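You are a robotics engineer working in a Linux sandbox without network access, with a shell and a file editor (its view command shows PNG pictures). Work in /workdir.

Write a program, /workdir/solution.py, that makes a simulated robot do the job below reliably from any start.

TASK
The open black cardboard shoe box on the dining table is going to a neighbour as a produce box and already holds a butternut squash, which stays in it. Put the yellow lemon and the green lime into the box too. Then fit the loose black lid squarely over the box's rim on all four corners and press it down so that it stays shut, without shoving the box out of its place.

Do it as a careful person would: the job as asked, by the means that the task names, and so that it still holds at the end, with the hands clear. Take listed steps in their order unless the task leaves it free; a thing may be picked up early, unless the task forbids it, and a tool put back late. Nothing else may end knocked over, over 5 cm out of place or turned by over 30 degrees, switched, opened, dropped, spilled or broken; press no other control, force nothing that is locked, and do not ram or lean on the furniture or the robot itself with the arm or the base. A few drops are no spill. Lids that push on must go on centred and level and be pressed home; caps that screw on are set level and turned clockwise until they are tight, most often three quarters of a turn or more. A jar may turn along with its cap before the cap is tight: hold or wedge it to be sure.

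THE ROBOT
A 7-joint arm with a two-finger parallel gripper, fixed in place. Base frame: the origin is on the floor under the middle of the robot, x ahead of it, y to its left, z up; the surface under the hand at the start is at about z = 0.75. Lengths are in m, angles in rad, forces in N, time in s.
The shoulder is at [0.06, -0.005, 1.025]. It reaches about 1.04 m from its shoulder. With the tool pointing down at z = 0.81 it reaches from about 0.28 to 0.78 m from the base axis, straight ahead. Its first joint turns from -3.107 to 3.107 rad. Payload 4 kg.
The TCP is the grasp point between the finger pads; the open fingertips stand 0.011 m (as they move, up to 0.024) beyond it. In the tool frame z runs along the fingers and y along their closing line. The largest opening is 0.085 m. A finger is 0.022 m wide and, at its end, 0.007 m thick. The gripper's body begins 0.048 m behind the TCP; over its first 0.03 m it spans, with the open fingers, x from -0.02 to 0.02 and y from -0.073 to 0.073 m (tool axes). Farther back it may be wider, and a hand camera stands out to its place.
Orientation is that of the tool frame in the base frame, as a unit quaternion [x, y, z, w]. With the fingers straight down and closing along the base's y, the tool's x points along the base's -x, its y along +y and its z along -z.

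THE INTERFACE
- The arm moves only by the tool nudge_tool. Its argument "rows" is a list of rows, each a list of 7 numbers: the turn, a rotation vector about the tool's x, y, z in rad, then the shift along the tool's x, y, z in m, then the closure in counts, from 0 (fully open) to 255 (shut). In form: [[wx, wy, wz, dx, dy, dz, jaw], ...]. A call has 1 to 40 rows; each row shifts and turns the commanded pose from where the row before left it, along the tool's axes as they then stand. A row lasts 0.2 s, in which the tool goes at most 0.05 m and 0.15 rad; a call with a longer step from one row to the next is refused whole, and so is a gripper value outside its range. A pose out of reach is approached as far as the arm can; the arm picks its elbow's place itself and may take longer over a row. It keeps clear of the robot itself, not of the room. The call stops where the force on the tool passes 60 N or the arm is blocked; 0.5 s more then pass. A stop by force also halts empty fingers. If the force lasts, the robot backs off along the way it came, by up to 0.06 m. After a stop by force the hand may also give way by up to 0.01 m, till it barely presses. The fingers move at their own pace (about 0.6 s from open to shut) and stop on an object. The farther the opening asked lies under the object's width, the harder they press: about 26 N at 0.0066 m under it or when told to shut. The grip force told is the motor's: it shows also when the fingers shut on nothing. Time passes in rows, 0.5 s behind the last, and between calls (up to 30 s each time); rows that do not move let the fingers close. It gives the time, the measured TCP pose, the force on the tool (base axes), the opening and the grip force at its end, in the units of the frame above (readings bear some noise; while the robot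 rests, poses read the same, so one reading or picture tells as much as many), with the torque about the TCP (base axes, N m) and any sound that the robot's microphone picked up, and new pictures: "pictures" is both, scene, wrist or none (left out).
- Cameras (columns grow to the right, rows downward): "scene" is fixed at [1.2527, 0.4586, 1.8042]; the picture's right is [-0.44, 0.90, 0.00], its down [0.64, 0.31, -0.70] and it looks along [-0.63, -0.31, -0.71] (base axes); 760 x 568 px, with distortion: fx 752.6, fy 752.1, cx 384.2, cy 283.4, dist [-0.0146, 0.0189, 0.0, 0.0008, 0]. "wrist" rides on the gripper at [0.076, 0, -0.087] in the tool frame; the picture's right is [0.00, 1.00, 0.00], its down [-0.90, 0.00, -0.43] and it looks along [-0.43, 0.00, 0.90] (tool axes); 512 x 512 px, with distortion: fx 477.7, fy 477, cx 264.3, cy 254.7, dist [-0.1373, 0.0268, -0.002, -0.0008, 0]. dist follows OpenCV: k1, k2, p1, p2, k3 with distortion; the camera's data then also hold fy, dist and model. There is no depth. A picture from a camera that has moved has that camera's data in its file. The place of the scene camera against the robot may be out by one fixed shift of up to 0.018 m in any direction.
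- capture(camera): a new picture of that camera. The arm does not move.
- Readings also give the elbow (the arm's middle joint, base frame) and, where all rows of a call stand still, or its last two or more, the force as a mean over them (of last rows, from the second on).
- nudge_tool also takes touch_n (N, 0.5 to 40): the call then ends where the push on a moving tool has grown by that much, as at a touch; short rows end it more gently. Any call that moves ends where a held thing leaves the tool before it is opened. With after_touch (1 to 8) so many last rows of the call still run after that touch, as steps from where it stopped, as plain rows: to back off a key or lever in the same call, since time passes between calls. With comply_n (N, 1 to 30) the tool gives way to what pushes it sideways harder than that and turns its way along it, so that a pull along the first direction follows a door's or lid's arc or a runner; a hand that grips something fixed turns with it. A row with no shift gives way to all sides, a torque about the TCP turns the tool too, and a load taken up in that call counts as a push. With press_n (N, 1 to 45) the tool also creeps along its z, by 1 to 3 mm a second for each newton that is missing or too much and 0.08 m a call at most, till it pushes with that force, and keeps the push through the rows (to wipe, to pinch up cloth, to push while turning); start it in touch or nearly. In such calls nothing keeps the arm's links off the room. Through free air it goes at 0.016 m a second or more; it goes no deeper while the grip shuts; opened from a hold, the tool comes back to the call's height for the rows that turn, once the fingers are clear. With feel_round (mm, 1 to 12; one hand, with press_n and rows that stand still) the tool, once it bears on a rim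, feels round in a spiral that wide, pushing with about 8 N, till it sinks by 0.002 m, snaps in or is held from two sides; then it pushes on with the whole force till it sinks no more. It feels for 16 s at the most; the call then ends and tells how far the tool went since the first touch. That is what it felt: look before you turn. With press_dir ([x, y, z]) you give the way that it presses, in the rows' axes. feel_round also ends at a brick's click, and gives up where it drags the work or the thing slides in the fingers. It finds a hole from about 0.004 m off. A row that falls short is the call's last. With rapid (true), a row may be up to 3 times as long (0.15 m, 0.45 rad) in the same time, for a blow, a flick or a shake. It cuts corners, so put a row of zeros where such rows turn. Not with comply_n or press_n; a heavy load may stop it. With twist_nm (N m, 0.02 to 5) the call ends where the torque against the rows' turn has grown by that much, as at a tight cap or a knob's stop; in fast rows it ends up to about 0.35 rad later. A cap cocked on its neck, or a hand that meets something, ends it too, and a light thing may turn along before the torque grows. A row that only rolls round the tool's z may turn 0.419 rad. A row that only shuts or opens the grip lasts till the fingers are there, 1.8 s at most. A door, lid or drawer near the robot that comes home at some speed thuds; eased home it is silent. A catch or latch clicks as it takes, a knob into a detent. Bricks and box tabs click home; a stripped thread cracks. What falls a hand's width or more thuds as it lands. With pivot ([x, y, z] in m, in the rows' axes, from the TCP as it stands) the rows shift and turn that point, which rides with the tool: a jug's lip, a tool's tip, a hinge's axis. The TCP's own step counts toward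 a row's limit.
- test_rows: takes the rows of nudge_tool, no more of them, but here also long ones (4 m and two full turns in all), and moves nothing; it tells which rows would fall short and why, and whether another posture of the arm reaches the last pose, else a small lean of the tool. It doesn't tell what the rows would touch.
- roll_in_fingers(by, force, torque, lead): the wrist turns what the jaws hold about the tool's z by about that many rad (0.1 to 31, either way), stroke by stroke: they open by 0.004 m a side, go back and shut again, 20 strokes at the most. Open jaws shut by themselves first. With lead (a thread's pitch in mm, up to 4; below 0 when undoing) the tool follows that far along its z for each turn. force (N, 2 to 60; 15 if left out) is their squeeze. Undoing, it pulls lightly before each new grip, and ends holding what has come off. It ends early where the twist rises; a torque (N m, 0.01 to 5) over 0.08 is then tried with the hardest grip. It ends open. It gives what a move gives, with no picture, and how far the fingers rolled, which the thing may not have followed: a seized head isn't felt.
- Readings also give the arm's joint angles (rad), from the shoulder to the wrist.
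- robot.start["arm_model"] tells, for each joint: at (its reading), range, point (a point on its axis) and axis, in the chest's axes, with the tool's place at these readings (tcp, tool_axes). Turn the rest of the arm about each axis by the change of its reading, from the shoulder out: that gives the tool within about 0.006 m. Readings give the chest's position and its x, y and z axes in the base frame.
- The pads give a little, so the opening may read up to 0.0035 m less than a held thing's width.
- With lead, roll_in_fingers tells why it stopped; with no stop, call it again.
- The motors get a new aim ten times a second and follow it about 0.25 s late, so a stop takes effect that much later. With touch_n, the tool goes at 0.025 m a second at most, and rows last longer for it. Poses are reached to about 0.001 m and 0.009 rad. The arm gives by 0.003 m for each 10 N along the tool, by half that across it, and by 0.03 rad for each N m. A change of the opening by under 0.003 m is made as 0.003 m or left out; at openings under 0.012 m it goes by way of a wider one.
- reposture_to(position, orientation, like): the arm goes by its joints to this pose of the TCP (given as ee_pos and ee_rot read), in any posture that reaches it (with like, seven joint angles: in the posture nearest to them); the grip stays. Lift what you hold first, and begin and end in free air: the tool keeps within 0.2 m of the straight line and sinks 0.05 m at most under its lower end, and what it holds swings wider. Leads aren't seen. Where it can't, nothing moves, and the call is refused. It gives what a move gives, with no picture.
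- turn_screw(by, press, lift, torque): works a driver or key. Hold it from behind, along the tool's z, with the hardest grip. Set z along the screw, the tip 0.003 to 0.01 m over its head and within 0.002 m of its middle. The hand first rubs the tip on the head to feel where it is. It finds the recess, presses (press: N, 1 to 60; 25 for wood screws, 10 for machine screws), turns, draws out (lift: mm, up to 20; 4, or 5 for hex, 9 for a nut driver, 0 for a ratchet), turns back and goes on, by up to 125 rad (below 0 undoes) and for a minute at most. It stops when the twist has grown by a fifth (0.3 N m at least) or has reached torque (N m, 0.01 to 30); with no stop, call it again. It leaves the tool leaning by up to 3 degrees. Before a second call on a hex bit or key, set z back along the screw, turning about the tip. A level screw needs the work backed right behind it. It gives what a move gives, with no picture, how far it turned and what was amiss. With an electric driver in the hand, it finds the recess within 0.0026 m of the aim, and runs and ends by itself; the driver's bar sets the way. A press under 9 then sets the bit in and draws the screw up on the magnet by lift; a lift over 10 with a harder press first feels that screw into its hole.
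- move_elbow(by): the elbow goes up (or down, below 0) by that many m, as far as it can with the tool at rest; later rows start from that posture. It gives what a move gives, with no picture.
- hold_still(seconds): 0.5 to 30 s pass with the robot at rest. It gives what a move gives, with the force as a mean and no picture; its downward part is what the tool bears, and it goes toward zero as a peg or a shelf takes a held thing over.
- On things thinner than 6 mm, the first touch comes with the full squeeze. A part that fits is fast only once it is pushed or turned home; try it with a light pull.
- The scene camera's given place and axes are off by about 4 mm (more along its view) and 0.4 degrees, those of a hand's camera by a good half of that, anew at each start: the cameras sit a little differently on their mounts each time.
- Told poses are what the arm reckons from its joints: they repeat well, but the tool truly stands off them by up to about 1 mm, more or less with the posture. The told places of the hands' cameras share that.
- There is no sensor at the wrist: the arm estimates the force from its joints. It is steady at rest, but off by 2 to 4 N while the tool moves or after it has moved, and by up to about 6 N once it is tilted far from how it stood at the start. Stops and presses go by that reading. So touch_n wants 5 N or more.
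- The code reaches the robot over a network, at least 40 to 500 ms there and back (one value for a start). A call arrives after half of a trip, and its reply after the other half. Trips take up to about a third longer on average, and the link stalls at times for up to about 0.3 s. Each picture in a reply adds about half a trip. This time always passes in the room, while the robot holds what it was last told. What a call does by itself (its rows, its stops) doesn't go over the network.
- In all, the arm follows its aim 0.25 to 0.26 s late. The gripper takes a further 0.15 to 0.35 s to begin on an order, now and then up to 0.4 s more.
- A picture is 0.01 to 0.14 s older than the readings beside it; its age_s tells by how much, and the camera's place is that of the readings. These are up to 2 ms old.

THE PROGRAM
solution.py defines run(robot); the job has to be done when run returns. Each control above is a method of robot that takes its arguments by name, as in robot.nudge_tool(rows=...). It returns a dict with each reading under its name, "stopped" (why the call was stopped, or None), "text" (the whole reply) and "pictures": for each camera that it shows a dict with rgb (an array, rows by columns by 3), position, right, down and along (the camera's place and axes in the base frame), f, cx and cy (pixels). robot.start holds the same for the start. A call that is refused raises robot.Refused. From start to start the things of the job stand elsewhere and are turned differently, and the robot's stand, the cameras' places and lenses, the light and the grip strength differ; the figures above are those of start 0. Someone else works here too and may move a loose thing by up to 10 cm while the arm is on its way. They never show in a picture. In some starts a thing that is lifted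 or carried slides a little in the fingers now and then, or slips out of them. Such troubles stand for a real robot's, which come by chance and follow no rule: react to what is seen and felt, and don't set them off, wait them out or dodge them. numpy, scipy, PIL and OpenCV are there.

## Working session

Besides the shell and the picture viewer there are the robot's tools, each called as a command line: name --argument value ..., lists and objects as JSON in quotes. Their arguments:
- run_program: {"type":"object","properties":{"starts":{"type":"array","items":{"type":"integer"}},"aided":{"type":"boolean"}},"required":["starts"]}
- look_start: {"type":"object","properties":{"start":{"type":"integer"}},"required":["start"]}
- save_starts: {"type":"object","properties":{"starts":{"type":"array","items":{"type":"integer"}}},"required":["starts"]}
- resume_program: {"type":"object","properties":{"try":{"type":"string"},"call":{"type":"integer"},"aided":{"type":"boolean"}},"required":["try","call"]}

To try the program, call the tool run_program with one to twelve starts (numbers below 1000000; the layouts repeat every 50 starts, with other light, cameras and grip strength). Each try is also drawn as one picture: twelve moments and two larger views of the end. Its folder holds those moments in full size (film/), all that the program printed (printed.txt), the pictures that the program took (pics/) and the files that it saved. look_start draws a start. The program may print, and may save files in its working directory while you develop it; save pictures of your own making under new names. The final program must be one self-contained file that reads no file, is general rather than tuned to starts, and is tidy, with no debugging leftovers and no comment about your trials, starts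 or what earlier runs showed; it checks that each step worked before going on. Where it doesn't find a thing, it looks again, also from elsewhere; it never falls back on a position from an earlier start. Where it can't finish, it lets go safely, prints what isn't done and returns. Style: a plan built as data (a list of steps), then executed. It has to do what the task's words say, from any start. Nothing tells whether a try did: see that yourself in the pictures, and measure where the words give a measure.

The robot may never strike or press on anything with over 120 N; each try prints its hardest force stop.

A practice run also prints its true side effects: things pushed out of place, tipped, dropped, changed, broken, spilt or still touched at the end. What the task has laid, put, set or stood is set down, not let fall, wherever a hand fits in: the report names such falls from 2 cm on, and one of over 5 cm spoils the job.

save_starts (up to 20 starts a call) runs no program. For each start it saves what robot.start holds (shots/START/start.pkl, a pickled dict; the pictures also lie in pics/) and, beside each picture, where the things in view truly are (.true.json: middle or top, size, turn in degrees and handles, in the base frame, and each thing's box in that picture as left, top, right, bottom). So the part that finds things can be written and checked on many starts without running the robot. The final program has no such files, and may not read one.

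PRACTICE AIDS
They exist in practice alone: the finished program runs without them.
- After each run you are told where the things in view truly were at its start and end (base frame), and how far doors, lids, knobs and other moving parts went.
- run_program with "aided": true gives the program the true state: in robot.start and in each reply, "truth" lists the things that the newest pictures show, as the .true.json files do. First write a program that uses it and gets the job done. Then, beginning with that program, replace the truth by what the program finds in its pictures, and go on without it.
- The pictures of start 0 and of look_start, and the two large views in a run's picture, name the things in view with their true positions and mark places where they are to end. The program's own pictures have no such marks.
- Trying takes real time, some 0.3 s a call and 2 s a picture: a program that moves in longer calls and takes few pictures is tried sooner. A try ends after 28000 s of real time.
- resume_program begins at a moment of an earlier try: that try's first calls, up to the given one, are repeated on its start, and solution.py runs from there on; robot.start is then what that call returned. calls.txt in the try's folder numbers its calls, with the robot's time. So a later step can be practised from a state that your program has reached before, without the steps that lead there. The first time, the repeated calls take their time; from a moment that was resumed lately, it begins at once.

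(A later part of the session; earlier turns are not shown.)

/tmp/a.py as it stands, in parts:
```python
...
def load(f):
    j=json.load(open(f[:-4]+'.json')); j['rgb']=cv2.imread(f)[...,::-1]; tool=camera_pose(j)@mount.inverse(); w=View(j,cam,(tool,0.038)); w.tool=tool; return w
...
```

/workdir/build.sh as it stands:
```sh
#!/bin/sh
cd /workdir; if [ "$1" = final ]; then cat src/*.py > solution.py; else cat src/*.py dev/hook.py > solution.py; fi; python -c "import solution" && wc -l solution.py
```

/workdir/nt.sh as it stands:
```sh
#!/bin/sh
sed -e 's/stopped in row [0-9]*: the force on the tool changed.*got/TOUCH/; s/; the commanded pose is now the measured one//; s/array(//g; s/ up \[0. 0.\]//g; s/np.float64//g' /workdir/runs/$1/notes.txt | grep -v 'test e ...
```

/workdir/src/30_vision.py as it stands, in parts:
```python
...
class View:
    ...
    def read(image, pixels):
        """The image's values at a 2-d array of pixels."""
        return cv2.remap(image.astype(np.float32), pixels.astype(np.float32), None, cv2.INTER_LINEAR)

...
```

resume_program --try "053_start38" --call 192 --aided true

```text
start 38: the program ran to its end; ended at 578 s after 124 calls; force stops 0; side effects: none; picture: runs/056_start38/film.png
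truly, at the start (base frame, m): lemon middle [0.841, -0.104, 0.778], turned 14.0 degrees; shoe box middle [0.55, 0.16, 0.808], turned -90.0 degrees; lime middle [0.729, 0.171, 0.773], turned -125.0 degrees; box lid middle [0.45, 0.49, 0.768], turned 180.0 degrees; butternut squash middle [0.585, 0.158, 0.804], turned -90.0 degrees
truly, at the end (base frame, m): shoe box middle [0.551, 0.158, 0.808], turned -90.0 degrees; box lid middle [0.551, 0.158, 0.853], turned -90.0 degrees
truly, parts that move: dial turns from 0 (shut) to 355 (open) degrees: 0 at the start, 0 to 0 on the way, 0 at the end
   T [('box lid', [0.453, 0.491, 1.038], 180.0, 15), ('shoe box', [0.55, 0.16, 0.808], -90.0, 0)]
 367.1 [0.3026 0.5809 0.7684] w 0.0356 g 20.8 F [2.4, 1.5, 1.0] T [-0.37, 0.1, -0.11] None 
   T [('box lid', [0.457, 0.488, 0.768], 179.0, 0), ('shoe box', [0.55, 0.16, 0.808], -90.0, 0)]
   T [('box lid', [0.457, 0.488, 0.768], 179.0, 0), ('shoe box', [0.55, 0.16, 0.808], -90.0, 0)]
True
```

```bash
cd /workdir && ./build.sh
```

```text
1907 solution.py
```

run_program --starts '[1100,1101,1102,1103,1104,1105,1106,1107,1108,1109,1110,1111]'

```text
start 1100: the program ran to its end; ended at 377 s after 214 calls; force stops 0; side effects: none; picture: runs/057_start1100/film.png
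truly, at the start (base frame, m): lemon middle [0.71, 0.013, 0.778], turned -163.0 degrees; shoe box middle [0.55, 0.06, 0.808], turned -90.0 degrees; lime middle [0.715, -0.158, 0.773], turned 65.0 degrees; butternut squash middle [0.585, 0.058, 0.804], turned -90.0 degrees; hen shaker middle [0.75, 0.17, 0.784], turned -80.0 degrees; box lid middle [0.45, 0.39, 0.768], turned 180.0 degrees
truly, at the end (base frame, m): shoe box middle [0.551, 0.059, 0.808], turned -90.0 degrees; box lid middle [0.551, 0.059, 0.853], turned -90.0 degrees
truly, parts that move: dial turns from 0 (shut) to 355 (open) degrees: 0 at the start, 0 to 0 on the way, 0 at the end
The lemon and the lime are in the box, and its lid is shut.

start 1101: the program ran to its end; ended at 373 s after 213 calls; force stops 0; side effects: none; picture: runs/057_start1101/film.png
truly, at the start (base frame, m): lemon middle [0.703, -0.193, 0.778], turned -80.0 degrees; shoe box middle [0.5, 0.06, 0.808], turned -90.0 degrees; lime middle [0.794, -0.095, 0.773], turned -145.0 degrees; butternut squash middle [0.535, 0.058, 0.804], turned -90.0 degrees; hen shaker middle [0.7, 0.17, 0.784], turned -80.0 degrees
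truly, at the end (base frame, m): shoe box middle [0.501, 0.06, 0.808], turned -90.0 degrees; box lid middle [0.501, 0.059, 0.853], turned -90.0 degrees
truly, parts that move: dial turns from 0 (shut) to 355 (open) degrees: 0 at the start, 0 to 0 on the way, 0 at the end
The lemon and the lime are in the box, and its lid is shut.

start 1102: the program ran to its end; ended at 454 s after 250 calls; force stops 0; side effects: none; picture: runs/057_start1102/film.png
truly, at the start (base frame, m): lemon middle [0.718, 0.089, 0.778], turned 41.0 degrees; shoe box middle [0.55, 0.16, 0.808], turned -90.0 degrees; lime middle [0.824, 0.016, 0.773], turned 16.0 degrees; butternut squash middle [0.585, 0.158, 0.804], turned -90.0 degrees; box lid middle [0.45, 0.49, 0.768], turned 180.0 degrees
truly, at the end (base frame, m): shoe box middle [0.551, 0.16, 0.808], turned -90.0 degrees; box lid middle [0.551, 0.16, 0.852], turned -90.0 degrees
truly, parts that move: dial turns from 0 (shut) to 355 (open) degrees: 0 at the start, 0 to 0 on the way, 0 at the end
lay the lid on the box: the lid has tipped in the fingers
The lemon and the lime are in the box, and its lid is shut.

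start 1103: the program ran to its end; ended at 354 s after 219 calls; force stops 0; side effects: none; picture: runs/057_start1103/film.png
truly, at the start (base frame, m): lemon middle [0.855, -0.11, 0.778], turned 114.0 degrees; shoe box middle [0.55, 0.11, 0.808], turned -90.0 degrees; lime middle [0.684, -0.017, 0.773], turned 92.0 degrees
truly, at the end (base frame, m): shoe box middle [0.551, 0.11, 0.808], turned -90.0 degrees; box lid middle [0.551, 0.109, 0.853], turned -90.0 degrees
truly, parts that move: dial turns from 0 (shut) to 355 (open) degrees: 0 at the start, 0 to 0 on the way, 0 at the end
The lemon and the lime are in the box, and its lid is shut.

start 1104: the program ran to its end; ended at 338 s after 211 calls; force stops 0; side effects: none; picture: runs/057_start1104/film.png
truly, at the start (base frame, m): lemon middle [0.728, -0.032, 0.778], turned 12.0 degrees; shoe box middle [0.55, 0.06, 0.808], turned -90.0 degrees; lime middle [0.829, -0.162, 0.773], turned -110.0 degrees; butternut squash middle [0.585, 0.058, 0.804], turned -90.0 degrees; napkin middle [0.57, -0.221, 0.752], its own corners [[0.68, -0.129, 0.751], [0.673, -0.128, 0.752], [0.675, -0.136, 0.753], [0.677, -0.139, 0.754]], 26% lying open
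truly, at the end (base frame, m): shoe box middle [0.551, 0.059, 0.808], turned -90.0 degrees; box lid middle [0.551, 0.059, 0.852], turned -90.0 degrees
truly, parts that move: dial turns from 0 (shut) to 355 (open) degrees: 0 at the start, 0 to 0 on the way, 0 at the end
The lemon and the lime are in the box, and its lid is shut.

start 1105: the program ran to its end; ended at 365 s after 213 calls; force stops 0; side effects: none; picture: runs/057_start1105/film.png
truly, at the start (base frame, m): lemon middle [0.716, 0.052, 0.778], turned 19.0 degrees; shoe box middle [0.55, 0.16, 0.808], turned -90.0 degrees; lime middle [0.743, -0.104, 0.773], turned 32.0 degrees; napkin middle [0.57, -0.121, 0.752], its own corners [[0.68, -0.029, 0.751], [0.673, -0.028, 0.752], [0.675, -0.036, 0.753], [0.677, -0.039, 0.754]], 26% lying open; butternut squash middle [0.585, 0.158, 0.804], turned -90.0 degrees
truly, at the end (base frame, m): shoe box middle [0.551, 0.16, 0.808], turned -90.0 degrees; box lid middle [0.551, 0.159, 0.853], turned -90.0 degrees
truly, parts that move: dial turns from 0 (shut) to 355 (open) degrees: 0 at the start, 0 to 0 on the way, 0 at the end
The lemon and the lime are in the box, and its lid is shut.

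start 1106: the program ran to its end; ended at 373 s after 213 calls; force stops 0; side effects: none; picture: runs/057_start1106/film.png
truly, at the start (base frame, m): lemon middle [0.81, -0.103, 0.778], turned -115.0 degrees; shoe box middle [0.55, 0.06, 0.808], turned -90.0 degrees; lime middle [0.751, 0.077, 0.773], turned 90.0 degrees; napkin middle [0.57, -0.221, 0.752], its own corners [[0.68, -0.129, 0.751], [0.673, -0.128, 0.752], [0.675, -0.136, 0.753], [0.677, -0.139, 0.754]], 26% lying open; butternut squash middle [0.585, 0.058, 0.804], turned -90.0 degrees
truly, at the end (base frame, m): shoe box middle [0.551, 0.059, 0.808], turned -90.0 degrees; box lid middle [0.551, 0.059, 0.852], turned -90.0 degrees
truly, parts that move: dial turns from 0 (shut) to 355 (open) degrees: 0 at the start, 0 to 0 on the way, 0 at the end
The lemon and the lime are in the box, and its lid is shut.

start 1107: the program ran to its end; ended at 374 s after 224 calls; force stops 0; side effects: none; picture: runs/057_start1107/film.png
truly, at the start (base frame, m): lemon middle [0.829, -0.093, 0.778], turned -85.0 degrees; shoe box middle [0.5, 0.16, 0.808], turned -90.0 degrees; lime middle [0.821, 0.291, 0.773], turned -108.0 degrees; butternut squash middle [0.535, 0.158, 0.804], turned -90.0 degrees; napkin middle [0.52, -0.121, 0.752], its own corners [[0.63, -0.029, 0.751], [0.623, -0.028, 0.752], [0.625, -0.036, 0.753], [0.627, -0.039, 0.754]], 26% lying open
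truly, at the end (base frame, m): shoe box middle [0.501, 0.16, 0.808], turned -90.0 degrees; box lid middle [0.501, 0.159, 0.853], turned -90.0 degrees
truly, parts that move: dial turns from 0 (shut) to 355 (open) degrees: 0 at the start, 0 to 0 on the way, 0 at the end
The lemon and the lime are in the box, and its lid is shut.

start 1108: the program ran to its end; ended at 382 s after 212 calls; force stops 0; side effects: none; picture: runs/057_start1108/film.png
truly, at the start (base frame, m): lemon middle [0.823, -0.177, 0.778], turned -100.0 degrees; shoe box middle [0.5, 0.06, 0.808], turned -90.0 degrees; lime middle [0.696, 0.056, 0.773], turned 112.0 degrees; butternut squash middle [0.535, 0.058, 0.804], turned -90.0 degrees
truly, at the end (base frame, m): shoe box middle [0.501, 0.059, 0.808], turned -90.0 degrees; box lid middle [0.501, 0.059, 0.853], turned -90.0 degrees
truly, parts that move: dial turns from 0 (shut) to 355 (open) degrees: 0 at the start, 0 to 0 on the way, 0 at the end
The lemon and the lime are in the box, and its lid is shut.

start 1109: the program ran to its end; ended at 334 s after 212 calls; force stops 0; side effects: none; picture: runs/057_start1109/film.png
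truly, at the start (base frame, m): lemon middle [0.909, -0.085, 0.778], turned 179.0 degrees; shoe box middle [0.6, 0.11, 0.808], turned -90.0 degrees; lime middle [0.796, 0.138, 0.773], turned 75.0 degrees; napkin middle [0.62, -0.171, 0.752], its own corners [[0.73, -0.079, 0.751], [0.723, -0.078, 0.752], [0.725, -0.086, 0.753], [0.727, -0.089, 0.754]], 26% lying open
truly, at the end (base frame, m): shoe box middle [0.601, 0.11, 0.808], turned -90.0 degrees; box lid middle [0.601, 0.11, 0.852], turned -90.0 degrees
truly, parts that move: dial turns from 0 (shut) to 355 (open) degrees: 0 at the start, 0 to 0 on the way, 0 at the end
The lemon and the lime are in the box, and its lid is shut.

start 1110: the program ran to its end; ended at 378 s after 218 calls; force stops 0; side effects: none; picture: runs/057_start1110/film.png
truly, at the start (base frame, m): lemon middle [0.831, -0.064, 0.778], turned 2.0 degrees; shoe box middle [0.5, 0.11, 0.808], turned -90.0 degrees; lime middle [0.648, 0.074, 0.773], turned -177.0 degrees; butternut squash middle [0.535, 0.108, 0.804], turned -90.0 degrees
truly, at the end (base frame, m): shoe box middle [0.501, 0.11, 0.808], turned -90.0 degrees; box lid middle [0.501, 0.11, 0.852], turned -90.0 degrees
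truly, parts that move: dial turns from 0 (shut) to 355 (open) degrees: 0 at the start, 0 to 0 on the way, 0 at the end
The lemon and the lime are in the box, and its lid is shut.

start 1111: the program ran to its end; ended at 354 s after 220 calls; force stops 0; side effects: none; picture: runs/057_start1111/film.png
truly, at the start (base frame, m): lemon middle [0.739, 0.078, 0.778], turned 85.0 degrees; shoe box middle [0.55, 0.16, 0.808], turned -90.0 degrees; lime middle [0.815, -0.03, 0.773], turned 89.0 degrees; butternut squash middle [0.585, 0.159, 0.804], turned -90.0 degrees
truly, at the end (base frame, m): shoe box middle [0.551, 0.16, 0.808], turned -90.0 degrees; box lid middle [0.551, 0.16, 0.853], turned -90.0 degrees
truly, parts that move: dial turns from 0 (shut) to 355 (open) degrees: 0 at the start, 0 to 0 on the way, 0 at the end
The lemon and the lime are in the box, and its lid is shut.
```

```bash
cd /workdir && ./nt.sh 057_start1102 170 | sed -n '/put the lime into/,$p' | grep -v 'fit_blocks' | sed '/== fit the lid/q'; cat > dev/stat.py <<'E'
import pickle,glob,sys,numpy as np,re
from scipy.spatial.transform import Rotation
for f in sorted(glob.glob(f'/workdir/runs/{sys.argv[1]}*/log.pkl')):
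    d=pickle.load(open(f,'rb')); N=open(f.replace('log.pkl','notes.txt')).read()
    w=[round(r['gripper_width']*1000,1) for r in d['log'] if 0.03<r['gripper_width']<0.042 and abs(Rotation.from_quat(r['ee_rot']).as_matrix()[2,2])<0.4]
    c=[float(x) for x in re.findall(r'fit_held_lid \(([\d.]+)',N)]
    print(f.split('/')[-2][9:],w[0],max(w),'c',c,'refused',N.count('REFUSED'),'looks',N.count('see_lid_on_box'),'watch',max(int(x) for x in re.findall(r'watch \w+ (\d+)',N)),'snap',N.count('snap'))
E
python dev/stat.py 057
```

```text
111 == put the lime into the box True 210
118 plan_lid ((12.0), 1, [1., 0., 0.]), '[0.451  0.4926 0.786 ] yaw 0.0', '[0.5507 0.1614 0.866 ] yaw 90.0')
124 watch False 0 18593
127 fit_held_lid (0.65, [-1.4,  1.4]))
131 fit_held_lid (0.68, [-2.4,  1.6]))
151 see_lid_on_box (None, None)
158 plan_lid ((12.6), 1, [1., 0., 0.]), '[0.4453 0.4853 0.786 ] yaw -3.0', '[0.5507 0.1626 0.866 ] yaw 90.0')
162 watch False 0 18208
165 fit_held_lid (0.69, [-1.5,  0.8]))
169 fit_held_lid (0.65, [-1.8,  1. ]))
183 fit_held_lid (0.79, [-11.5,  -0.4]))
184 watch False 0 7485
187 fit_held_lid (0.74, [-10.4,  -0.6]))
190 fit_held_lid (0.69, [-10.5,  -0.3]))
214 see_lid_on_box ('[0.5513 0.1706 0.8864] yaw 90.2 up [-0.   6.5]', [34., 34., -2., -2.]))
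214 == lay the lid on the box True 397
233 see_lid_on_box ('[0.5511 0.1616 0.8709] yaw 89.9 up [0.1 0.3]', [2., 2., 0., 0.]))
233 == fit the lid over all four corners True 425
1100 35.5 35.5 c [0.61, 0.61, 0.78, 0.7, 0.57] refused 0 looks 3 watch 0 snap 1
1101 35.6 35.6 c [0.66, 0.66, 0.77, 0.73, 0.67] refused 0 looks 3 watch 0 snap 1
1102 35.7 35.7 c [0.65, 0.68, 0.69, 0.65, 0.79, 0.74, 0.69] refused 0 looks 4 watch 0 snap 1
1103 35.5 35.5 c [0.62, 0.62, 0.74, 0.66, 0.63] refused 0 looks 3 watch 0 snap 1
1104 35.5 35.5 c [0.62, 0.61, 0.72, 0.67, 0.6] refused 0 looks 3 watch 0 snap 1
1105 35.5 35.5 c [0.61, 0.61, 0.76, 0.71, 0.64] refused 0 looks 3 watch 5 snap 1
1106 35.7 35.7 c [0.62, 0.6, 0.79, 0.71, 0.63] refused 0 looks 3 watch 0 snap 1
1107 35.5 35.5 c [0.6, 0.58, 0.75, 0.74, 0.68] refused 0 looks 3 watch 0 snap 1
1108 35.7 35.7 c [0.63, 0.62, 0.76, 0.71, 0.67] refused 0 looks 3 watch 5 snap 1
1109 35.6 35.6 c [0.61, 0.6, 0.74, 0.67, 0.68, 0.63] refused 0 looks 3 watch 0 snap 1
1110 35.5 35.5 c [0.66, 0.63, 0.78, 0.73, 0.65] refused 0 looks 3 watch 0 snap 1
1111 35.6 35.6 c [0.63, 0.63, 0.7, 0.66, 0.61] refused 1 looks 3 watch 0 snap 1
```

run_program --starts '[2112,2113,2114,2115,2116,2117,2118,2119,2120,2121,2122,2123]'

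```text
start 2112: the program ran to its end; ended at 370 s after 213 calls; force stops 0; side effects: none; picture: runs/058_start2112/film.png
truly, at the start (base frame, m): lemon middle [0.737, -0.021, 0.778], turned -110.0 degrees; shoe box middle [0.55, 0.06, 0.808], turned -90.0 degrees; lime middle [0.843, -0.134, 0.773], turned 61.0 degrees
truly, at the end (base frame, m): shoe box middle [0.551, 0.06, 0.808], turned -90.0 degrees; box lid middle [0.551, 0.059, 0.853], turned -90.0 degrees
truly, parts that move: dial turns from 0 (shut) to 355 (open) degrees: 0 at the start, 0 to 0 on the way, 0 at the end
The lemon and the lime are in the box, and its lid is shut.

start 2113: the program ran to its end; ended at 337 s after 212 calls; force stops 0; side effects: none; picture: runs/058_start2113/film.png
truly, at the start (base frame, m): lemon middle [0.81, -0.043, 0.778], turned 73.0 degrees; shoe box middle [0.55, 0.11, 0.808], turned -90.0 degrees; lime middle [0.722, -0.006, 0.773], turned 167.0 degrees; napkin middle [0.57, -0.171, 0.752], its own corners [[0.68, -0.079, 0.751], [0.673, -0.078, 0.752], [0.675, -0.085, 0.753], [0.677, -0.089, 0.754]], 26% lying open; butternut squash middle [0.585, 0.109, 0.804], turned -90.0 degrees
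truly, at the end (base frame, m): shoe box middle [0.551, 0.11, 0.808], turned -90.0 degrees; box lid middle [0.551, 0.109, 0.853], turned -90.0 degrees
truly, parts that move: dial turns from 0 (shut) to 355 (open) degrees: 0 at the start, 0 to 0 on the way, 0 at the end
The lemon and the lime are in the box, and its lid is shut.

start 2114: the program ran to its end; ended at 359 s after 222 calls; force stops 0; side effects: none; picture: runs/058_start2114/film.png
truly, at the start (base frame, m): lemon middle [0.721, -0.124, 0.778], turned 110.0 degrees; shoe box middle [0.5, 0.11, 0.808], turned -90.0 degrees; lime middle [0.656, 0.145, 0.773], turned 143.0 degrees; butternut squash middle [0.535, 0.108, 0.804], turned -90.0 degrees
truly, at the end (base frame, m): shoe box middle [0.501, 0.11, 0.808], turned -90.0 degrees; box lid middle [0.501, 0.109, 0.853], turned -90.0 degrees
truly, parts that move: dial turns from 0 (shut) to 355 (open) degrees: 0 at the start, 0 to 0 on the way, 0 at the end
The lemon and the lime are in the box, and its lid is shut.

start 2115: the program ran to its end; ended at 354 s after 217 calls; force stops 0; side effects: none; picture: runs/058_start2115/film.png
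truly, at the start (base frame, m): lemon middle [0.79, 0.045, 0.778], turned -84.0 degrees; shoe box middle [0.6, 0.16, 0.808], turned -90.0 degrees; lime middle [0.772, 0.185, 0.773], turned -75.0 degrees; box lid middle [0.5, 0.49, 0.768], turned 180.0 degrees; butternut squash middle [0.635, 0.158, 0.804], turned -90.0 degrees; bud vase middle [0.75, 0.42, 0.825], turned 180.0 degrees
truly, at the end (base frame, m): shoe box middle [0.601, 0.16, 0.808], turned -90.0 degrees; box lid middle [0.601, 0.16, 0.852], turned -90.0 degrees
truly, parts that move: dial turns from 0 (shut) to 355 (open) degrees: 0 at the start, 0 to 0 on the way, 0 at the end
The lemon and the lime are in the box, and its lid is shut.

start 2116: the program ran to its end; ended at 371 s after 214 calls; force stops 0; side effects: none; picture: runs/058_start2116/film.png
truly, at the start (base frame, m): lemon middle [0.792, -0.159, 0.778], turned 119.0 degrees; shoe box middle [0.55, 0.06, 0.808], turned -90.0 degrees; lime middle [0.705, 0.059, 0.773], turned -172.0 degrees; butternut squash middle [0.585, 0.058, 0.804], turned -90.0 degrees; napkin middle [0.57, -0.221, 0.752], its own corners [[0.68, -0.129, 0.751], [0.673, -0.128, 0.752], [0.675, -0.136, 0.753], [0.677, -0.139, 0.754]], 26% lying open
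truly, at the end (base frame, m): shoe box middle [0.551, 0.06, 0.808], turned -90.0 degrees; box lid middle [0.551, 0.059, 0.853], turned -90.0 degrees
truly, parts that move: dial turns from 0 (shut) to 355 (open) degrees: 0 at the start, 0 to 0 on the way, 0 at the end
The lemon and the lime are in the box, and its lid is shut.

start 2117: the program ran to its end; ended at 383 s after 218 calls; force stops 0; side effects: none; picture: runs/058_start2117/film.png
truly, at the start (base frame, m): lemon middle [0.867, -0.125, 0.778], turned 112.0 degrees; shoe box middle [0.55, 0.06, 0.808], turned -90.0 degrees; lime middle [0.701, -0.065, 0.773], turned -153.0 degrees; butternut squash middle [0.585, 0.058, 0.804], turned -90.0 degrees
truly, at the end (base frame, m): shoe box middle [0.551, 0.057, 0.808], turned -90.0 degrees; box lid middle [0.551, 0.057, 0.852], turned -90.0 degrees
truly, parts that move: dial turns from 0 (shut) to 355 (open) degrees: 0 at the start, 0 to 0 on the way, 0 at the end
The lemon and the lime are in the box, and its lid is shut.

start 2118: the program ran to its end; ended at 399 s after 214 calls; force stops 0; side effects: none; picture: runs/058_start2118/film.png
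truly, at the start (base frame, m): lemon middle [0.809, -0.143, 0.778], turned -151.0 degrees; shoe box middle [0.6, 0.11, 0.808], turned -90.0 degrees; lime middle [0.755, 0.099, 0.773], turned 37.0 degrees; butternut squash middle [0.635, 0.108, 0.804], turned -90.0 degrees; box lid middle [0.5, 0.44, 0.768], turned 180.0 degrees
truly, at the end (base frame, m): shoe box middle [0.601, 0.109, 0.808], turned -90.0 degrees; box lid middle [0.601, 0.109, 0.852], turned -90.0 degrees
truly, parts that move: dial turns from 0 (shut) to 355 (open) degrees: 0 at the start, 0 to 0 on the way, 0 at the end
The lemon and the lime are in the box, and its lid is shut.

start 2119: the program ran to its end; ended at 446 s after 218 calls; force stops 0; side effects: none; picture: runs/058_start2119/film.png
truly, at the start (base frame, m): lemon middle [0.879, -0.043, 0.778], turned 23.0 degrees; shoe box middle [0.6, 0.16, 0.808], turned -90.0 degrees; lime middle [0.744, 0.09, 0.773], turned 8.0 degrees; butternut squash middle [0.635, 0.158, 0.804], turned -90.0 degrees; napkin middle [0.62, -0.121, 0.752], its own corners [[0.73, -0.029, 0.751], [0.723, -0.028, 0.752], [0.725, -0.036, 0.753], [0.727, -0.039, 0.754]], 26% lying open
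truly, at the end (base frame, m): shoe box middle [0.601, 0.16, 0.808], turned -90.0 degrees; box lid middle [0.601, 0.16, 0.852], turned -90.0 degrees
truly, parts that move: dial turns from 0 (shut) to 355 (open) degrees: 0 at the start, 0 to 0 on the way, 0 at the end
The lemon and the lime are in the box, and its lid is shut.

start 2120: the program ran to its end; ended at 345 s after 209 calls; force stops 0; side effects: none; picture: runs/058_start2120/film.png
truly, at the start (base frame, m): lemon middle [0.795, -0.192, 0.778], turned 172.0 degrees; shoe box middle [0.6, 0.06, 0.808], turned -90.0 degrees; lime middle [0.792, 0.004, 0.773], turned -147.0 degrees; butternut squash middle [0.635, 0.058, 0.804], turned -90.0 degrees; napkin middle [0.62, -0.221, 0.752], its own corners [[0.73, -0.129, 0.751], [0.723, -0.128, 0.752], [0.725, -0.136, 0.753], [0.727, -0.139, 0.754]], 26% lying open
truly, at the end (base frame, m): shoe box middle [0.601, 0.06, 0.808], turned -90.0 degrees; box lid middle [0.601, 0.06, 0.852], turned -90.0 degrees
truly, parts that move: dial turns from 0 (shut) to 355 (open) degrees: 0 at the start, 0 to 0 on the way, 0 at the end
The lemon and the lime are in the box, and its lid is shut.

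start 2121: the program ran to its end; ended at 335 s after 212 calls; force stops 0; side effects: none; picture: runs/058_start2121/film.png
truly, at the start (base frame, m): lemon middle [0.85, -0.136, 0.778], turned -133.0 degrees; shoe box middle [0.6, 0.11, 0.808], turned -90.0 degrees; lime middle [0.766, 0.13, 0.773], turned 25.0 degrees; butternut squash middle [0.635, 0.108, 0.804], turned -90.0 degrees
truly, at the end (base frame, m): shoe box middle [0.601, 0.108, 0.808], turned -90.0 degrees; box lid middle [0.601, 0.108, 0.853], turned -90.0 degrees
truly, parts that move: dial turns from 0 (shut) to 355 (open) degrees: 0 at the start, 0 to 0 on the way, 0 at the end
The lemon and the lime are in the box, and its lid is shut.

start 2122: the program ran to its end; ended at 384 s after 217 calls; force stops 0; side effects: none; picture: runs/058_start2122/film.png
truly, at the start (base frame, m): lemon middle [0.72, -0.086, 0.778], turned 64.0 degrees; shoe box middle [0.5, 0.16, 0.808], turned -90.0 degrees; lime middle [0.677, 0.16, 0.773], turned 104.0 degrees; napkin middle [0.52, -0.121, 0.752], its own corners [[0.63, -0.029, 0.751], [0.623, -0.028, 0.752], [0.625, -0.035, 0.753], [0.627, -0.039, 0.754]], 26% lying open
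truly, at the end (base frame, m): shoe box middle [0.501, 0.16, 0.808], turned -90.0 degrees; box lid middle [0.501, 0.16, 0.852], turned -90.0 degrees
truly, parts that move: dial turns from 0 (shut) to 355 (open) degrees: 0 at the start, 0 to 0 on the way, 0 at the end
The lemon and the lime are in the box, and its lid is shut.

start 2123: the program ran to its end; ended at 393 s after 224 calls; force stops 0; side effects: none; picture: runs/058_start2123/film.png
truly, at the start (base frame, m): lemon middle [0.717, -0.197, 0.778], turned 14.0 degrees; shoe box middle [0.45, 0.01, 0.808], turned -90.0 degrees; lime middle [0.808, 0.131, 0.773], turned 63.0 degrees; napkin middle [0.47, -0.271, 0.752], its own corners [[0.58, -0.179, 0.751], [0.573, -0.178, 0.752], [0.575, -0.185, 0.753], [0.577, -0.189, 0.754]], 26% lying open; butternut squash middle [0.485, 0.009, 0.804], turned -90.0 degrees; dial middle [0.7, -0.35, 0.798], turned to 0.0 degrees (shut 0.0, open 355.0)
truly, at the end (base frame, m): shoe box middle [0.451, 0.009, 0.808], turned -90.0 degrees; box lid middle [0.451, 0.009, 0.853], turned -90.0 degrees
truly, parts that move: dial turns from 0 (shut) to 355 (open) degrees: 0 at the start, 0 to 0 on the way, 0 at the end
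The lemon and the lime are in the box, and its lid is shut.
```

```bash
cd /workdir && cat build.sh && wc -l src/*.py && cat src/10_head.py src/20*.py
```

```text
#!/bin/sh
cd /workdir; if [ "$1" = final ]; then cat src/*.py > solution.py; else cat src/*.py dev/hook.py > solution.py; fi; python -c "import solution" && wc -l solution.py
  138 src/10_head.py
  324 src/20_arm.py
  399 src/30_vision.py
  158 src/40_room.py
  143 src/50_fruit.py
  139 src/60_lid.py
  549 src/70_steps.py
 1850 total
"""Put the lemon and the lime into the shoe box, fit the lid over its rim and press it shut."""
from contextlib import suppress
from functools import reduce
from itertools import islice, product
from typing import Callable, NamedTuple

import cv2
import numpy as np
from scipy import ndimage
from scipy.optimize import least_squares
from scipy.spatial.transform import Rotation

# Sizes of the things (length, width, height), in m.
TABLE_Z = 0.75
BOX = np.array([0.311, 0.191, 0.116])
LID = np.array([0.319, 0.199, 0.036])
CARD = 0.003
RIM_Z = TABLE_Z + BOX[2]
SHUT_Z = RIM_Z + 0.004
FLAT = 0.025
TALLEST = 0.17
CLEAR_Z = TABLE_Z + TALLEST + 0.06

# The robot.
MAX_OPENING = 0.085
WRIST_BACK = 0.309
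REACH = 0.728
SHOULDER = np.array([0.06, 0.0, 1.025])
PLATFORM = (np.array([0.045, 0.05, 0.71]), np.array([0.127, 0.172, 0.032]))
MAST = (np.array([-0.045, 0.175]), 0.025)
OPEN_AIR = np.array([0.42, 0.0, 1.25])

X, Y, UP = np.eye(3)
TOOL_DOWN = np.diag([-1.0, 1.0, -1.0])
CUBE = np.array(list(product((-1, 1), repeat=3)))


class Trouble(Exception):
    """A step did not work out."""


class NoWay(Trouble):
    """The arm cannot get to a place; it stands in free air."""


# ---------------------------------------------------------------------------------------------
# Geometry
# ---------------------------------------------------------------------------------------------

def unit(v):
    return np.asarray(v, float) / np.linalg.norm(v)


def turn(axis, angle=1.0):
    return Rotation.from_rotvec(np.asarray(axis, float) * angle).as_matrix()


def turn_vector(R):
    return Rotation.from_matrix(R).as_rotvec()


def heading(angle):
    return np.array([np.cos(angle), np.sin(angle), 0.0])


def frame(z, y):
    """The axes with this z and a y as near to the given one as can be."""
    z = unit(z)
    y = unit(y - np.dot(y, z) * z)
    return np.column_stack([np.cross(y, z), y, z])


def block_gap(points, middle, half):
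    """Distance of points from an axis-aligned block, negative inside it."""
    d = np.abs(points - middle) - half
    return np.linalg.norm(np.maximum(d, 0), axis=-1) + np.minimum(d.max(-1), 0)


def lattice(*axes):
    return np.stack(np.meshgrid(*axes, indexing="ij"), -1)


class Pose(NamedTuple):
    p: np.ndarray
    R: np.ndarray

    def __matmul__(self, other):
        return Pose(self.place(other.p), self.R @ other.R)

    def inverse(self):
        return Pose(-self.p @ self.R, self.R.T)

    def place(self, points):
        return np.asarray(points) @ self.R.T + self.p

    def local(self, points):
        return (np.asarray(points) - self.p) @ self.R

    def shifted(self, by):
        return Pose(self.p + by, self.R)

    def at_height(self, z):
        return self.shifted((z - self.p[2]) * UP)

    def backed(self, by):
        return self.shifted(-by * self.R[:, 2])

    def changed(self, change):
        """The pose shifted by change[:3] and turned by change[3:], in its own axes."""
        return self @ Pose(np.asarray(change[:3], float), turn(change[3:]))

    @property
    def yaw(self):
        return np.arctan2(self.R[1, 0], self.R[0, 0])


def level_pose(x, y, z, yaw):
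    return Pose(np.array([x, y, z]), turn(UP, yaw))


def both_ways(pose):
    """The two poses that a rectangle's outline stands for."""
    return pose, pose @ level_pose(0.0, 0.0, 0.0, np.pi)


def pointing(pose, way):
    """The one of them whose x runs more along this way."""
    return max(both_ways(pose), key=lambda option: option.R[:, 0] @ way)


def corners(pose):
    """The four corners of the top of a lid with this pose."""
    return pose.place(lattice([-0.5, 0.5], [-0.5, 0.5], [0.0]).reshape(-1, 3) * LID)


def apart(pose, other):
    return np.linalg.norm(corners(pose) - corners(other), axis=1).max()


# ---------------------------------------------------------------------------------------------
# The arm
# ---------------------------------------------------------------------------------------------

NO_LOAD = np.zeros((0, 4))
GENTLE_N = 12.0
TOUCH_N = 7.0


def fingertip(opening):
    """How far the fingertips stand beyond the TCP."""
    return 0.024 - 0.053 * (1 - np.sqrt(1 - ((opening / 2 - 0.005) / 0.0572) ** 2))


def hand_blocks(opening):
    """The hand as blocks (middles, half sizes) in the tool frame, the two pads first."""
    pad, tip = opening / 2, fingertip(opening)
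    fingers = [(0.011, pad, pad + 0.008, tip - 0.038, tip),
               (0.008, pad, pad + 0.014, tip - 0.040, tip - 0.012),
               (0.014, pad - 0.004, pad + 0.031, tip - 0.062, tip - 0.036)]
    spans = [((-x, side * y0, z0), (x, side * y1, z1))
             for x, y0, y1, z0, z1 in fingers for side in (-1, 1)]
    wide = max(pad + 0.031, 0.064)
    spans += [((-0.020, -wide, -0.100), (0.020, wide, -0.048)),
              ((-0.038, -0.042, -0.240), (0.038, 0.042, -0.098)),
              ((-0.056, -0.022, -0.118), (-0.030, 0.022, -0.078)),
              ((0.061, -0.022, -0.116), (0.098, 0.022, -0.081)),
              ((0.030, -0.010, -0.128), (0.070, 0.010, -0.103)),
              ((0.030, -0.046, -0.166), (0.079, 0.046, -0.135))]
    low, high = np.array(spans).transpose(1, 0, 2)
    return (low + high) / 2, np.abs(high - low) / 2


def stretch(tcp, tool):
    """How far from the shoulder the wrist is with the tool at these places and axes."""
    return np.linalg.norm(tcp - WRIST_BACK * tool[..., 2] - SHOULDER, axis=-1)


class Kinematics:
    """Forward and inverse kinematics, for batches of postures."""

    def __init__(self, start):
        model = start["arm_model"]
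        chest = Pose(np.array(start["chest position"]), np.array(start["chest axes"]).T)
        self.at = np.array(model["at"])
        self.low, self.high = np.array(model["range"]).T
        self.points = chest.place(model["point"])
        self.axes = np.array([unit(chest.R @ axis) for axis in model["axis"]])
        self.tool = chest @ Pose(np.array(model["tcp"]), turn(turn_vector(np.array(model["tool_axes"]).T)))

    def forward(self, q):
        """The TCPs, the tool axes, and each joint's point and axis."""
        q = np.atleast_2d(q)
        R, t = np.tile(np.eye(3), (len(q), 1, 1)), np.zeros((len(q), 3))
        points, axes = [], []
        for i in range(7):
            points.append(R @ self.points[i] + t)
            axes.append(R @ self.axes[i])
            R = R @ turn(np.outer(q[:, i] - self.at[i], self.axes[i]))
            t = points[-1] - R @ self.points[i]
        return R @ self.tool.p + t, R @ self.tool.R, np.stack(points, 1), np.stack(axes, 1)

    def pose(self, q):
        tcp, tool, _, _ = self.forward(q)
        return Pose(tcp[0], turn(turn_vector(tool[0])))

    def inverse(self, pose, seeds):
        """The postures at this pose that the seeds lead to."""
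        q = np.array(seeds, float)
        for _ in range(30):
            tcp, tool, points, axes = self.forward(q)
            miss = np.hstack([pose.p - tcp, 0.3 * turn_vector(pose.R @ tool.transpose(0, 2, 1))])
            J = np.concatenate([np.cross(axes, tcp[:, None] - points), 0.3 * axes], 2)
            step = (J @ np.linalg.solve(J.transpose(0, 2, 1) @ J + 4e-4 * np.eye(6), miss[..., None]))[..., 0]
            step *= np.minimum(1, 0.5 / (np.abs(step).max(1, keepdims=True) + 1e-9))
            q = np.clip(q + step, self.low + 0.02, self.high - 0.02)
        return q[np.linalg.norm(miss, axis=1) < 5e-4]

    def links(self, q):
        """The upper arm, the forearm and the wrist as balls (centres, radii)."""
        tcp, tool, points, _ = self.forward(q)
        parts = [(points[:, 1], points[:, 3], 0.048, 8), (points[:, 3], points[:, 5], 0.046, 6),
                 (points[:, 5], tcp - 0.16 * tool[:, :, 2], 0.040, 4)]
        centres = [a[:, None] + np.linspace(0, 1, n)[:, None] * (b - a)[:, None] for a, b, _, n in parts]
        return np.concatenate(centres, 1), np.concatenate([[r] * n for _, _, r, n in parts])


class Arm:
    """Moves the robot, keeps it clear of the room and checks that it arrives."""

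    HAND_BALLS = np.array([[0, -0.035, -0.005, 0.025], [0, 0.035, -0.005, 0.025], [0, -0.04, -0.06, 0.036],
                           [0, 0.04, -0.06, 0.036], [-0.015, 0, -0.11, 0.048], [0.078, 0, -0.1, 0.03],
                           [0.05, 0, -0.15, 0.045]])

    def __init__(self, robot, room):
        self.robot, self.room = robot, room
        self.kinematics = Kinematics(robot.start)
        self.random = np.random.default_rng(0)
        self.reading = robot.start
        self.aim = self.pose
        self.jaw = 0.0
        self.load = NO_LOAD
        self.heard_snap = False

    @property
    def pose(self):
        return Pose(np.array(self.reading["ee_pos"]), Rotation.from_quat(self.reading["ee_rot"]).as_matrix())

    @property
    def posture(self):
        return np.array(self.reading["joint angles"])

    @property
    def opening(self):
        return self.reading["gripper_width"]

    @property
    def asked(self):
        return MAX_OPENING * (1 - self.jaw / 255)

    @property
    def holding(self):
        return self.reading["grip_force"] > 3 and self.opening > 0.02

    # Planning

    def balls(self, q):
        """The links, the hand and its load as balls (centres for each posture, radii)."""
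        links, link_radii = self.kinematics.links(q)
        tcp, tool, _, _ = self.kinematics.forward(q)
        balls = np.vstack([self.HAND_BALLS, self.load])
        centres = np.concatenate([links, tcp[:, None] + balls[:, :3] @ tool.transpose(0, 2, 1)], 1)
        return centres, np.concatenate([link_radii, balls[:, 3]])

    def clearance(self, q, travelling=False):
        """How far each posture keeps from the room and from the robot itself.

        When travelling, all that moves has to stay above whatever may stand on the table.
        """
        centres, radii = self.balls(q)
        elbow, wrist, hand = 7, 17, 18
        room = self.room.headroom(centres) - radii if travelling else self.room.gap(centres[:, :hand]) - radii[:hand]
        mast = np.linalg.norm(centres[..., :2] - MAST[0], axis=-1) - MAST[1]
        stand = np.minimum(block_gap(centres, *PLATFORM), mast) + 0.015 - radii
        column = block_gap(centres, SHOULDER - 0.13 * UP, [0.0, 0.0, 0.15]) - 0.05 - radii
        upper_arm = np.linalg.norm(centres[:, wrist:, None] - centres[:, None, :elbow + 1], axis=-1).min(2)
        ahead = centres[:, elbow:, 0] + 0.27
        elbow_ahead = np.where(centres[:, elbow, 2] < 1.3, centres[:, elbow, 0] + 0.09, 1)
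        return np.column_stack([room, stand, column[:, elbow + 3:], upper_arm - 0.05 - radii[wrist:], ahead,
                                elbow_ahead]).min(1)

    def strain(self, q):
        """A cost that rises near obstacles and near the joints' ends."""
        to_end = np.minimum(q - self.kinematics.low, self.kinematics.high - q)
        gap = self.clearance(q)
        return np.where(gap > 0, 4 * np.exp(-gap / 0.02) + 2 * np.exp(-to_end / 0.15).sum(1), np.inf)

    def chain(self, poses, from_here=False):
        """The cost and the postures of the easiest unbroken way through these poses, or None."""
        if max(stretch(pose.p, pose.R) for pose in poses) > REACH:
            return None
        here, layers = self.posture, []
        last, total = here[None], np.zeros(1)
        for i, pose in enumerate(poses):
            free = i == 0 and not from_here
            near = last[self.random.integers(len(last), size=max(len(last), 60))]
            seeds = np.vstack([last, near + self.random.normal(0, 0.3 if i == 0 else 0.15, near.shape)])
            if free:
                seeds = np.vstack([seeds, self.random.uniform(self.kinematics.low, self.kinematics.high, (300, 7))])
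            q = self.kinematics.inverse(pose, seeds)
            if not len(q):
                return None
            steps = np.abs(q[:, None] - last)
            if free:
                costs = 0.25 * np.linalg.norm(steps, axis=2)
            else:
                costs = total + np.where(steps.max(2) < 0.7, (steps ** 2).sum(2), np.inf)
            total = costs.min(1) + self.strain(q)
            order = np.argsort(total)[:np.isfinite(total).sum()]
            if not len(order):
                return None
            keep = order[np.unique(np.round(q[order] / 0.18), axis=0, return_index=True)[1]]
            last, total = q[keep], total[keep]
            layers.append((last, costs.argmin(1)[keep]))
        i, postures = total.argmin(), []
        for q, before in reversed(layers):
            postures.insert(0, q[i])
            i = before[i]
        return total.min(), postures

    def routes(self, goal):
        """Clear ways in joint space from here to a posture, as lists of postures, the shortest first."""
        here = self.posture
        need = min(0.03, self.clearance(np.array([here, goal]), True).min() - 0.004)
        along = np.linspace(0, 1, 16)[:, None]
        spread = self.random.uniform(0.05, 0.9, (600, 1)) * self.random.normal(size=(600, 7))
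        vias = here + self.random.uniform(0.2, 0.8, (600, 1)) * (goal - here) + spread
        vias = np.clip(vias, self.kinematics.low + 0.1, self.kinematics.high - 0.1)
        length = np.linalg.norm(vias - here, axis=1) + np.linalg.norm(vias - goal, axis=1)
        for way in [[goal]] + [[via, goal] for via in vias[np.argsort(length)]]:
            q = np.vstack([a + along * (b - a) for a, b in zip([here] + way, way)])
            if self.clearance(q, True).min() >= need:
                yield way

    # Moving

    def note(self, reading):
        self.reading = reading
        self.heard_snap |= "snap" in reading["text"]

    def reposture(self, q, pose=None, halvings=2):
        """Goes to a posture by the joints, in shorter stages if the whole way is refused."""
        pose = pose or self.kinematics.pose(q)
        for _ in range(3):
            try:
                self.note(self.robot.reposture_to(position=pose.p.tolist(), like=q.tolist(),
                                                  orientation=Rotation.from_matrix(pose.R).as_quat().tolist()))
            except self.robot.Refused:
                if not halvings:
                    raise
                self.reposture((self.posture + q) / 2, halvings=halvings - 1)
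                return self.reposture(q, pose, halvings - 1)
            self.aim = self.pose
            self.check_stop()
            if self.arrived(pose):
                return None
        raise Trouble("the arm did not arrive")

    def follow(self, way, pose):
        """Goes along a route that ends at this pose; tells whether the robot took all of it."""
        try:
            for end in way:
                steps = np.linspace(self.posture, end, 2 + int(np.abs(end - self.posture).max() / 0.9))[1:]
                for i, q in enumerate(steps, 1):
                    self.reposture(q, pose if end is way[-1] and i == len(steps) else None)
        except self.robot.Refused:
            return False
        return True

    def travel(self, goal, pose):
        """Goes through free air to a posture that has this pose, edging towards open air while no route is taken."""
        for skip in (0, 1, 0, 5, 0, 20, 0):
            way = next(islice(self.routes(goal), skip, None), None)
            if way and self.follow(way, pose):
                return
            if skip:
                self.line(self.aim.shifted(0.4 * (OPEN_AIR - self.aim.p)))
        raise NoWay("the arm finds no clear way")

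    def step_to(self, q, pose):
        """Goes to a pose close by, in this posture if the robot takes it."""
        if not self.follow([q], pose):
            self.line(pose, step=0.02, swing=0.06)

    def rows(self, goal, step, swing):
        spin = turn_vector(self.aim.R.T @ goal.R)
        shift = goal.p - self.aim.p
        count = int(max(np.linalg.norm(shift) / step, np.linalg.norm(spin) / swing)) + 1
        return [[*(spin / count).tolist(), *(shift / count @ self.aim.R @ turn(spin, i / count)).tolist(), self.jaw]
                for i in range(count)]

    def line(self, goal, step=0.03, swing=0.1, touch=None):
        """Goes straight to a pose. With touch, a push of so many N ends the move; it tells whether one did."""
        for _ in range(5):
            rows = self.rows(goal, step, swing)[:40]
            if "every row is in reach" not in self.robot.test_rows(rows=rows)["text"]:
                raise Trouble("the arm cannot follow a straight line here")
            self.nudge(rows, **({"touch_n": touch} if touch else {}))
            if touch and "force" in (self.reading["stopped"] or ""):
                return True
            self.check_stop()
            if self.arrived(goal):
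                return False
        raise Trouble("the hand did not arrive")

    def nudge(self, rows, **options):
        self.note(self.robot.nudge_tool(rows=rows, **options))
        self.aim = self.pose

    def arrived(self, goal):
        off = goal.inverse() @ self.pose
        there = np.linalg.norm(off.p) < 0.005 and np.linalg.norm(turn_vector(off.R)) < 0.03
        self.aim = goal if there else self.pose
        return there

    def check_stop(self):
        """Raises if the last move was stopped, unless for a held thing that turns out not to be lost."""
        why = self.reading["stopped"]
        if why and ("left the tool" not in why or (len(self.load) and not self.regrip())):
            raise Trouble(f"the arm was stopped ({why})")

    def check_holding(self):
        if not self.holding:
            raise Trouble("what the fingers held has slipped out")

    def set_opening(self, opening):
        self.jaw = float(np.clip(255 * (1 - opening / MAX_OPENING), 0, 255))
        self.note(self.robot.nudge_tool(rows=[[0, 0, 0, 0, 0, 0, self.jaw]] * 5))

    def rise(self, z=CLEAR_Z):
        """Goes straight up to this height, drawing in towards the shoulder if it is out of reach."""
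        if self.aim.p[2] < z - 0.005:
            goal = self.aim.at_height(z)
            inwards = unit((SHOULDER - goal.backed(WRIST_BACK).p) * [1, 1, 0])
            while stretch(*goal) > REACH - 0.01:
                goal = goal.shifted(0.01 * inwards)
            self.line(goal)

    def shut(self):
        self.set_opening(0.0)

    def squeeze(self):
        """Closes the fingers in small steps till they hold a fruit without bruising it; tells whether they do."""
        while self.asked > 0.03:
            if self.reading["grip_force"] >= GENTLE_N:
                return True
            self.set_opening(self.asked - 0.0031)
        return False

    def regrip(self):
        """Lets the fingers settle and take up any slack; tells whether they still hold something."""
        self.set_opening(self.asked)
        return self.squeeze() or self.holding
```

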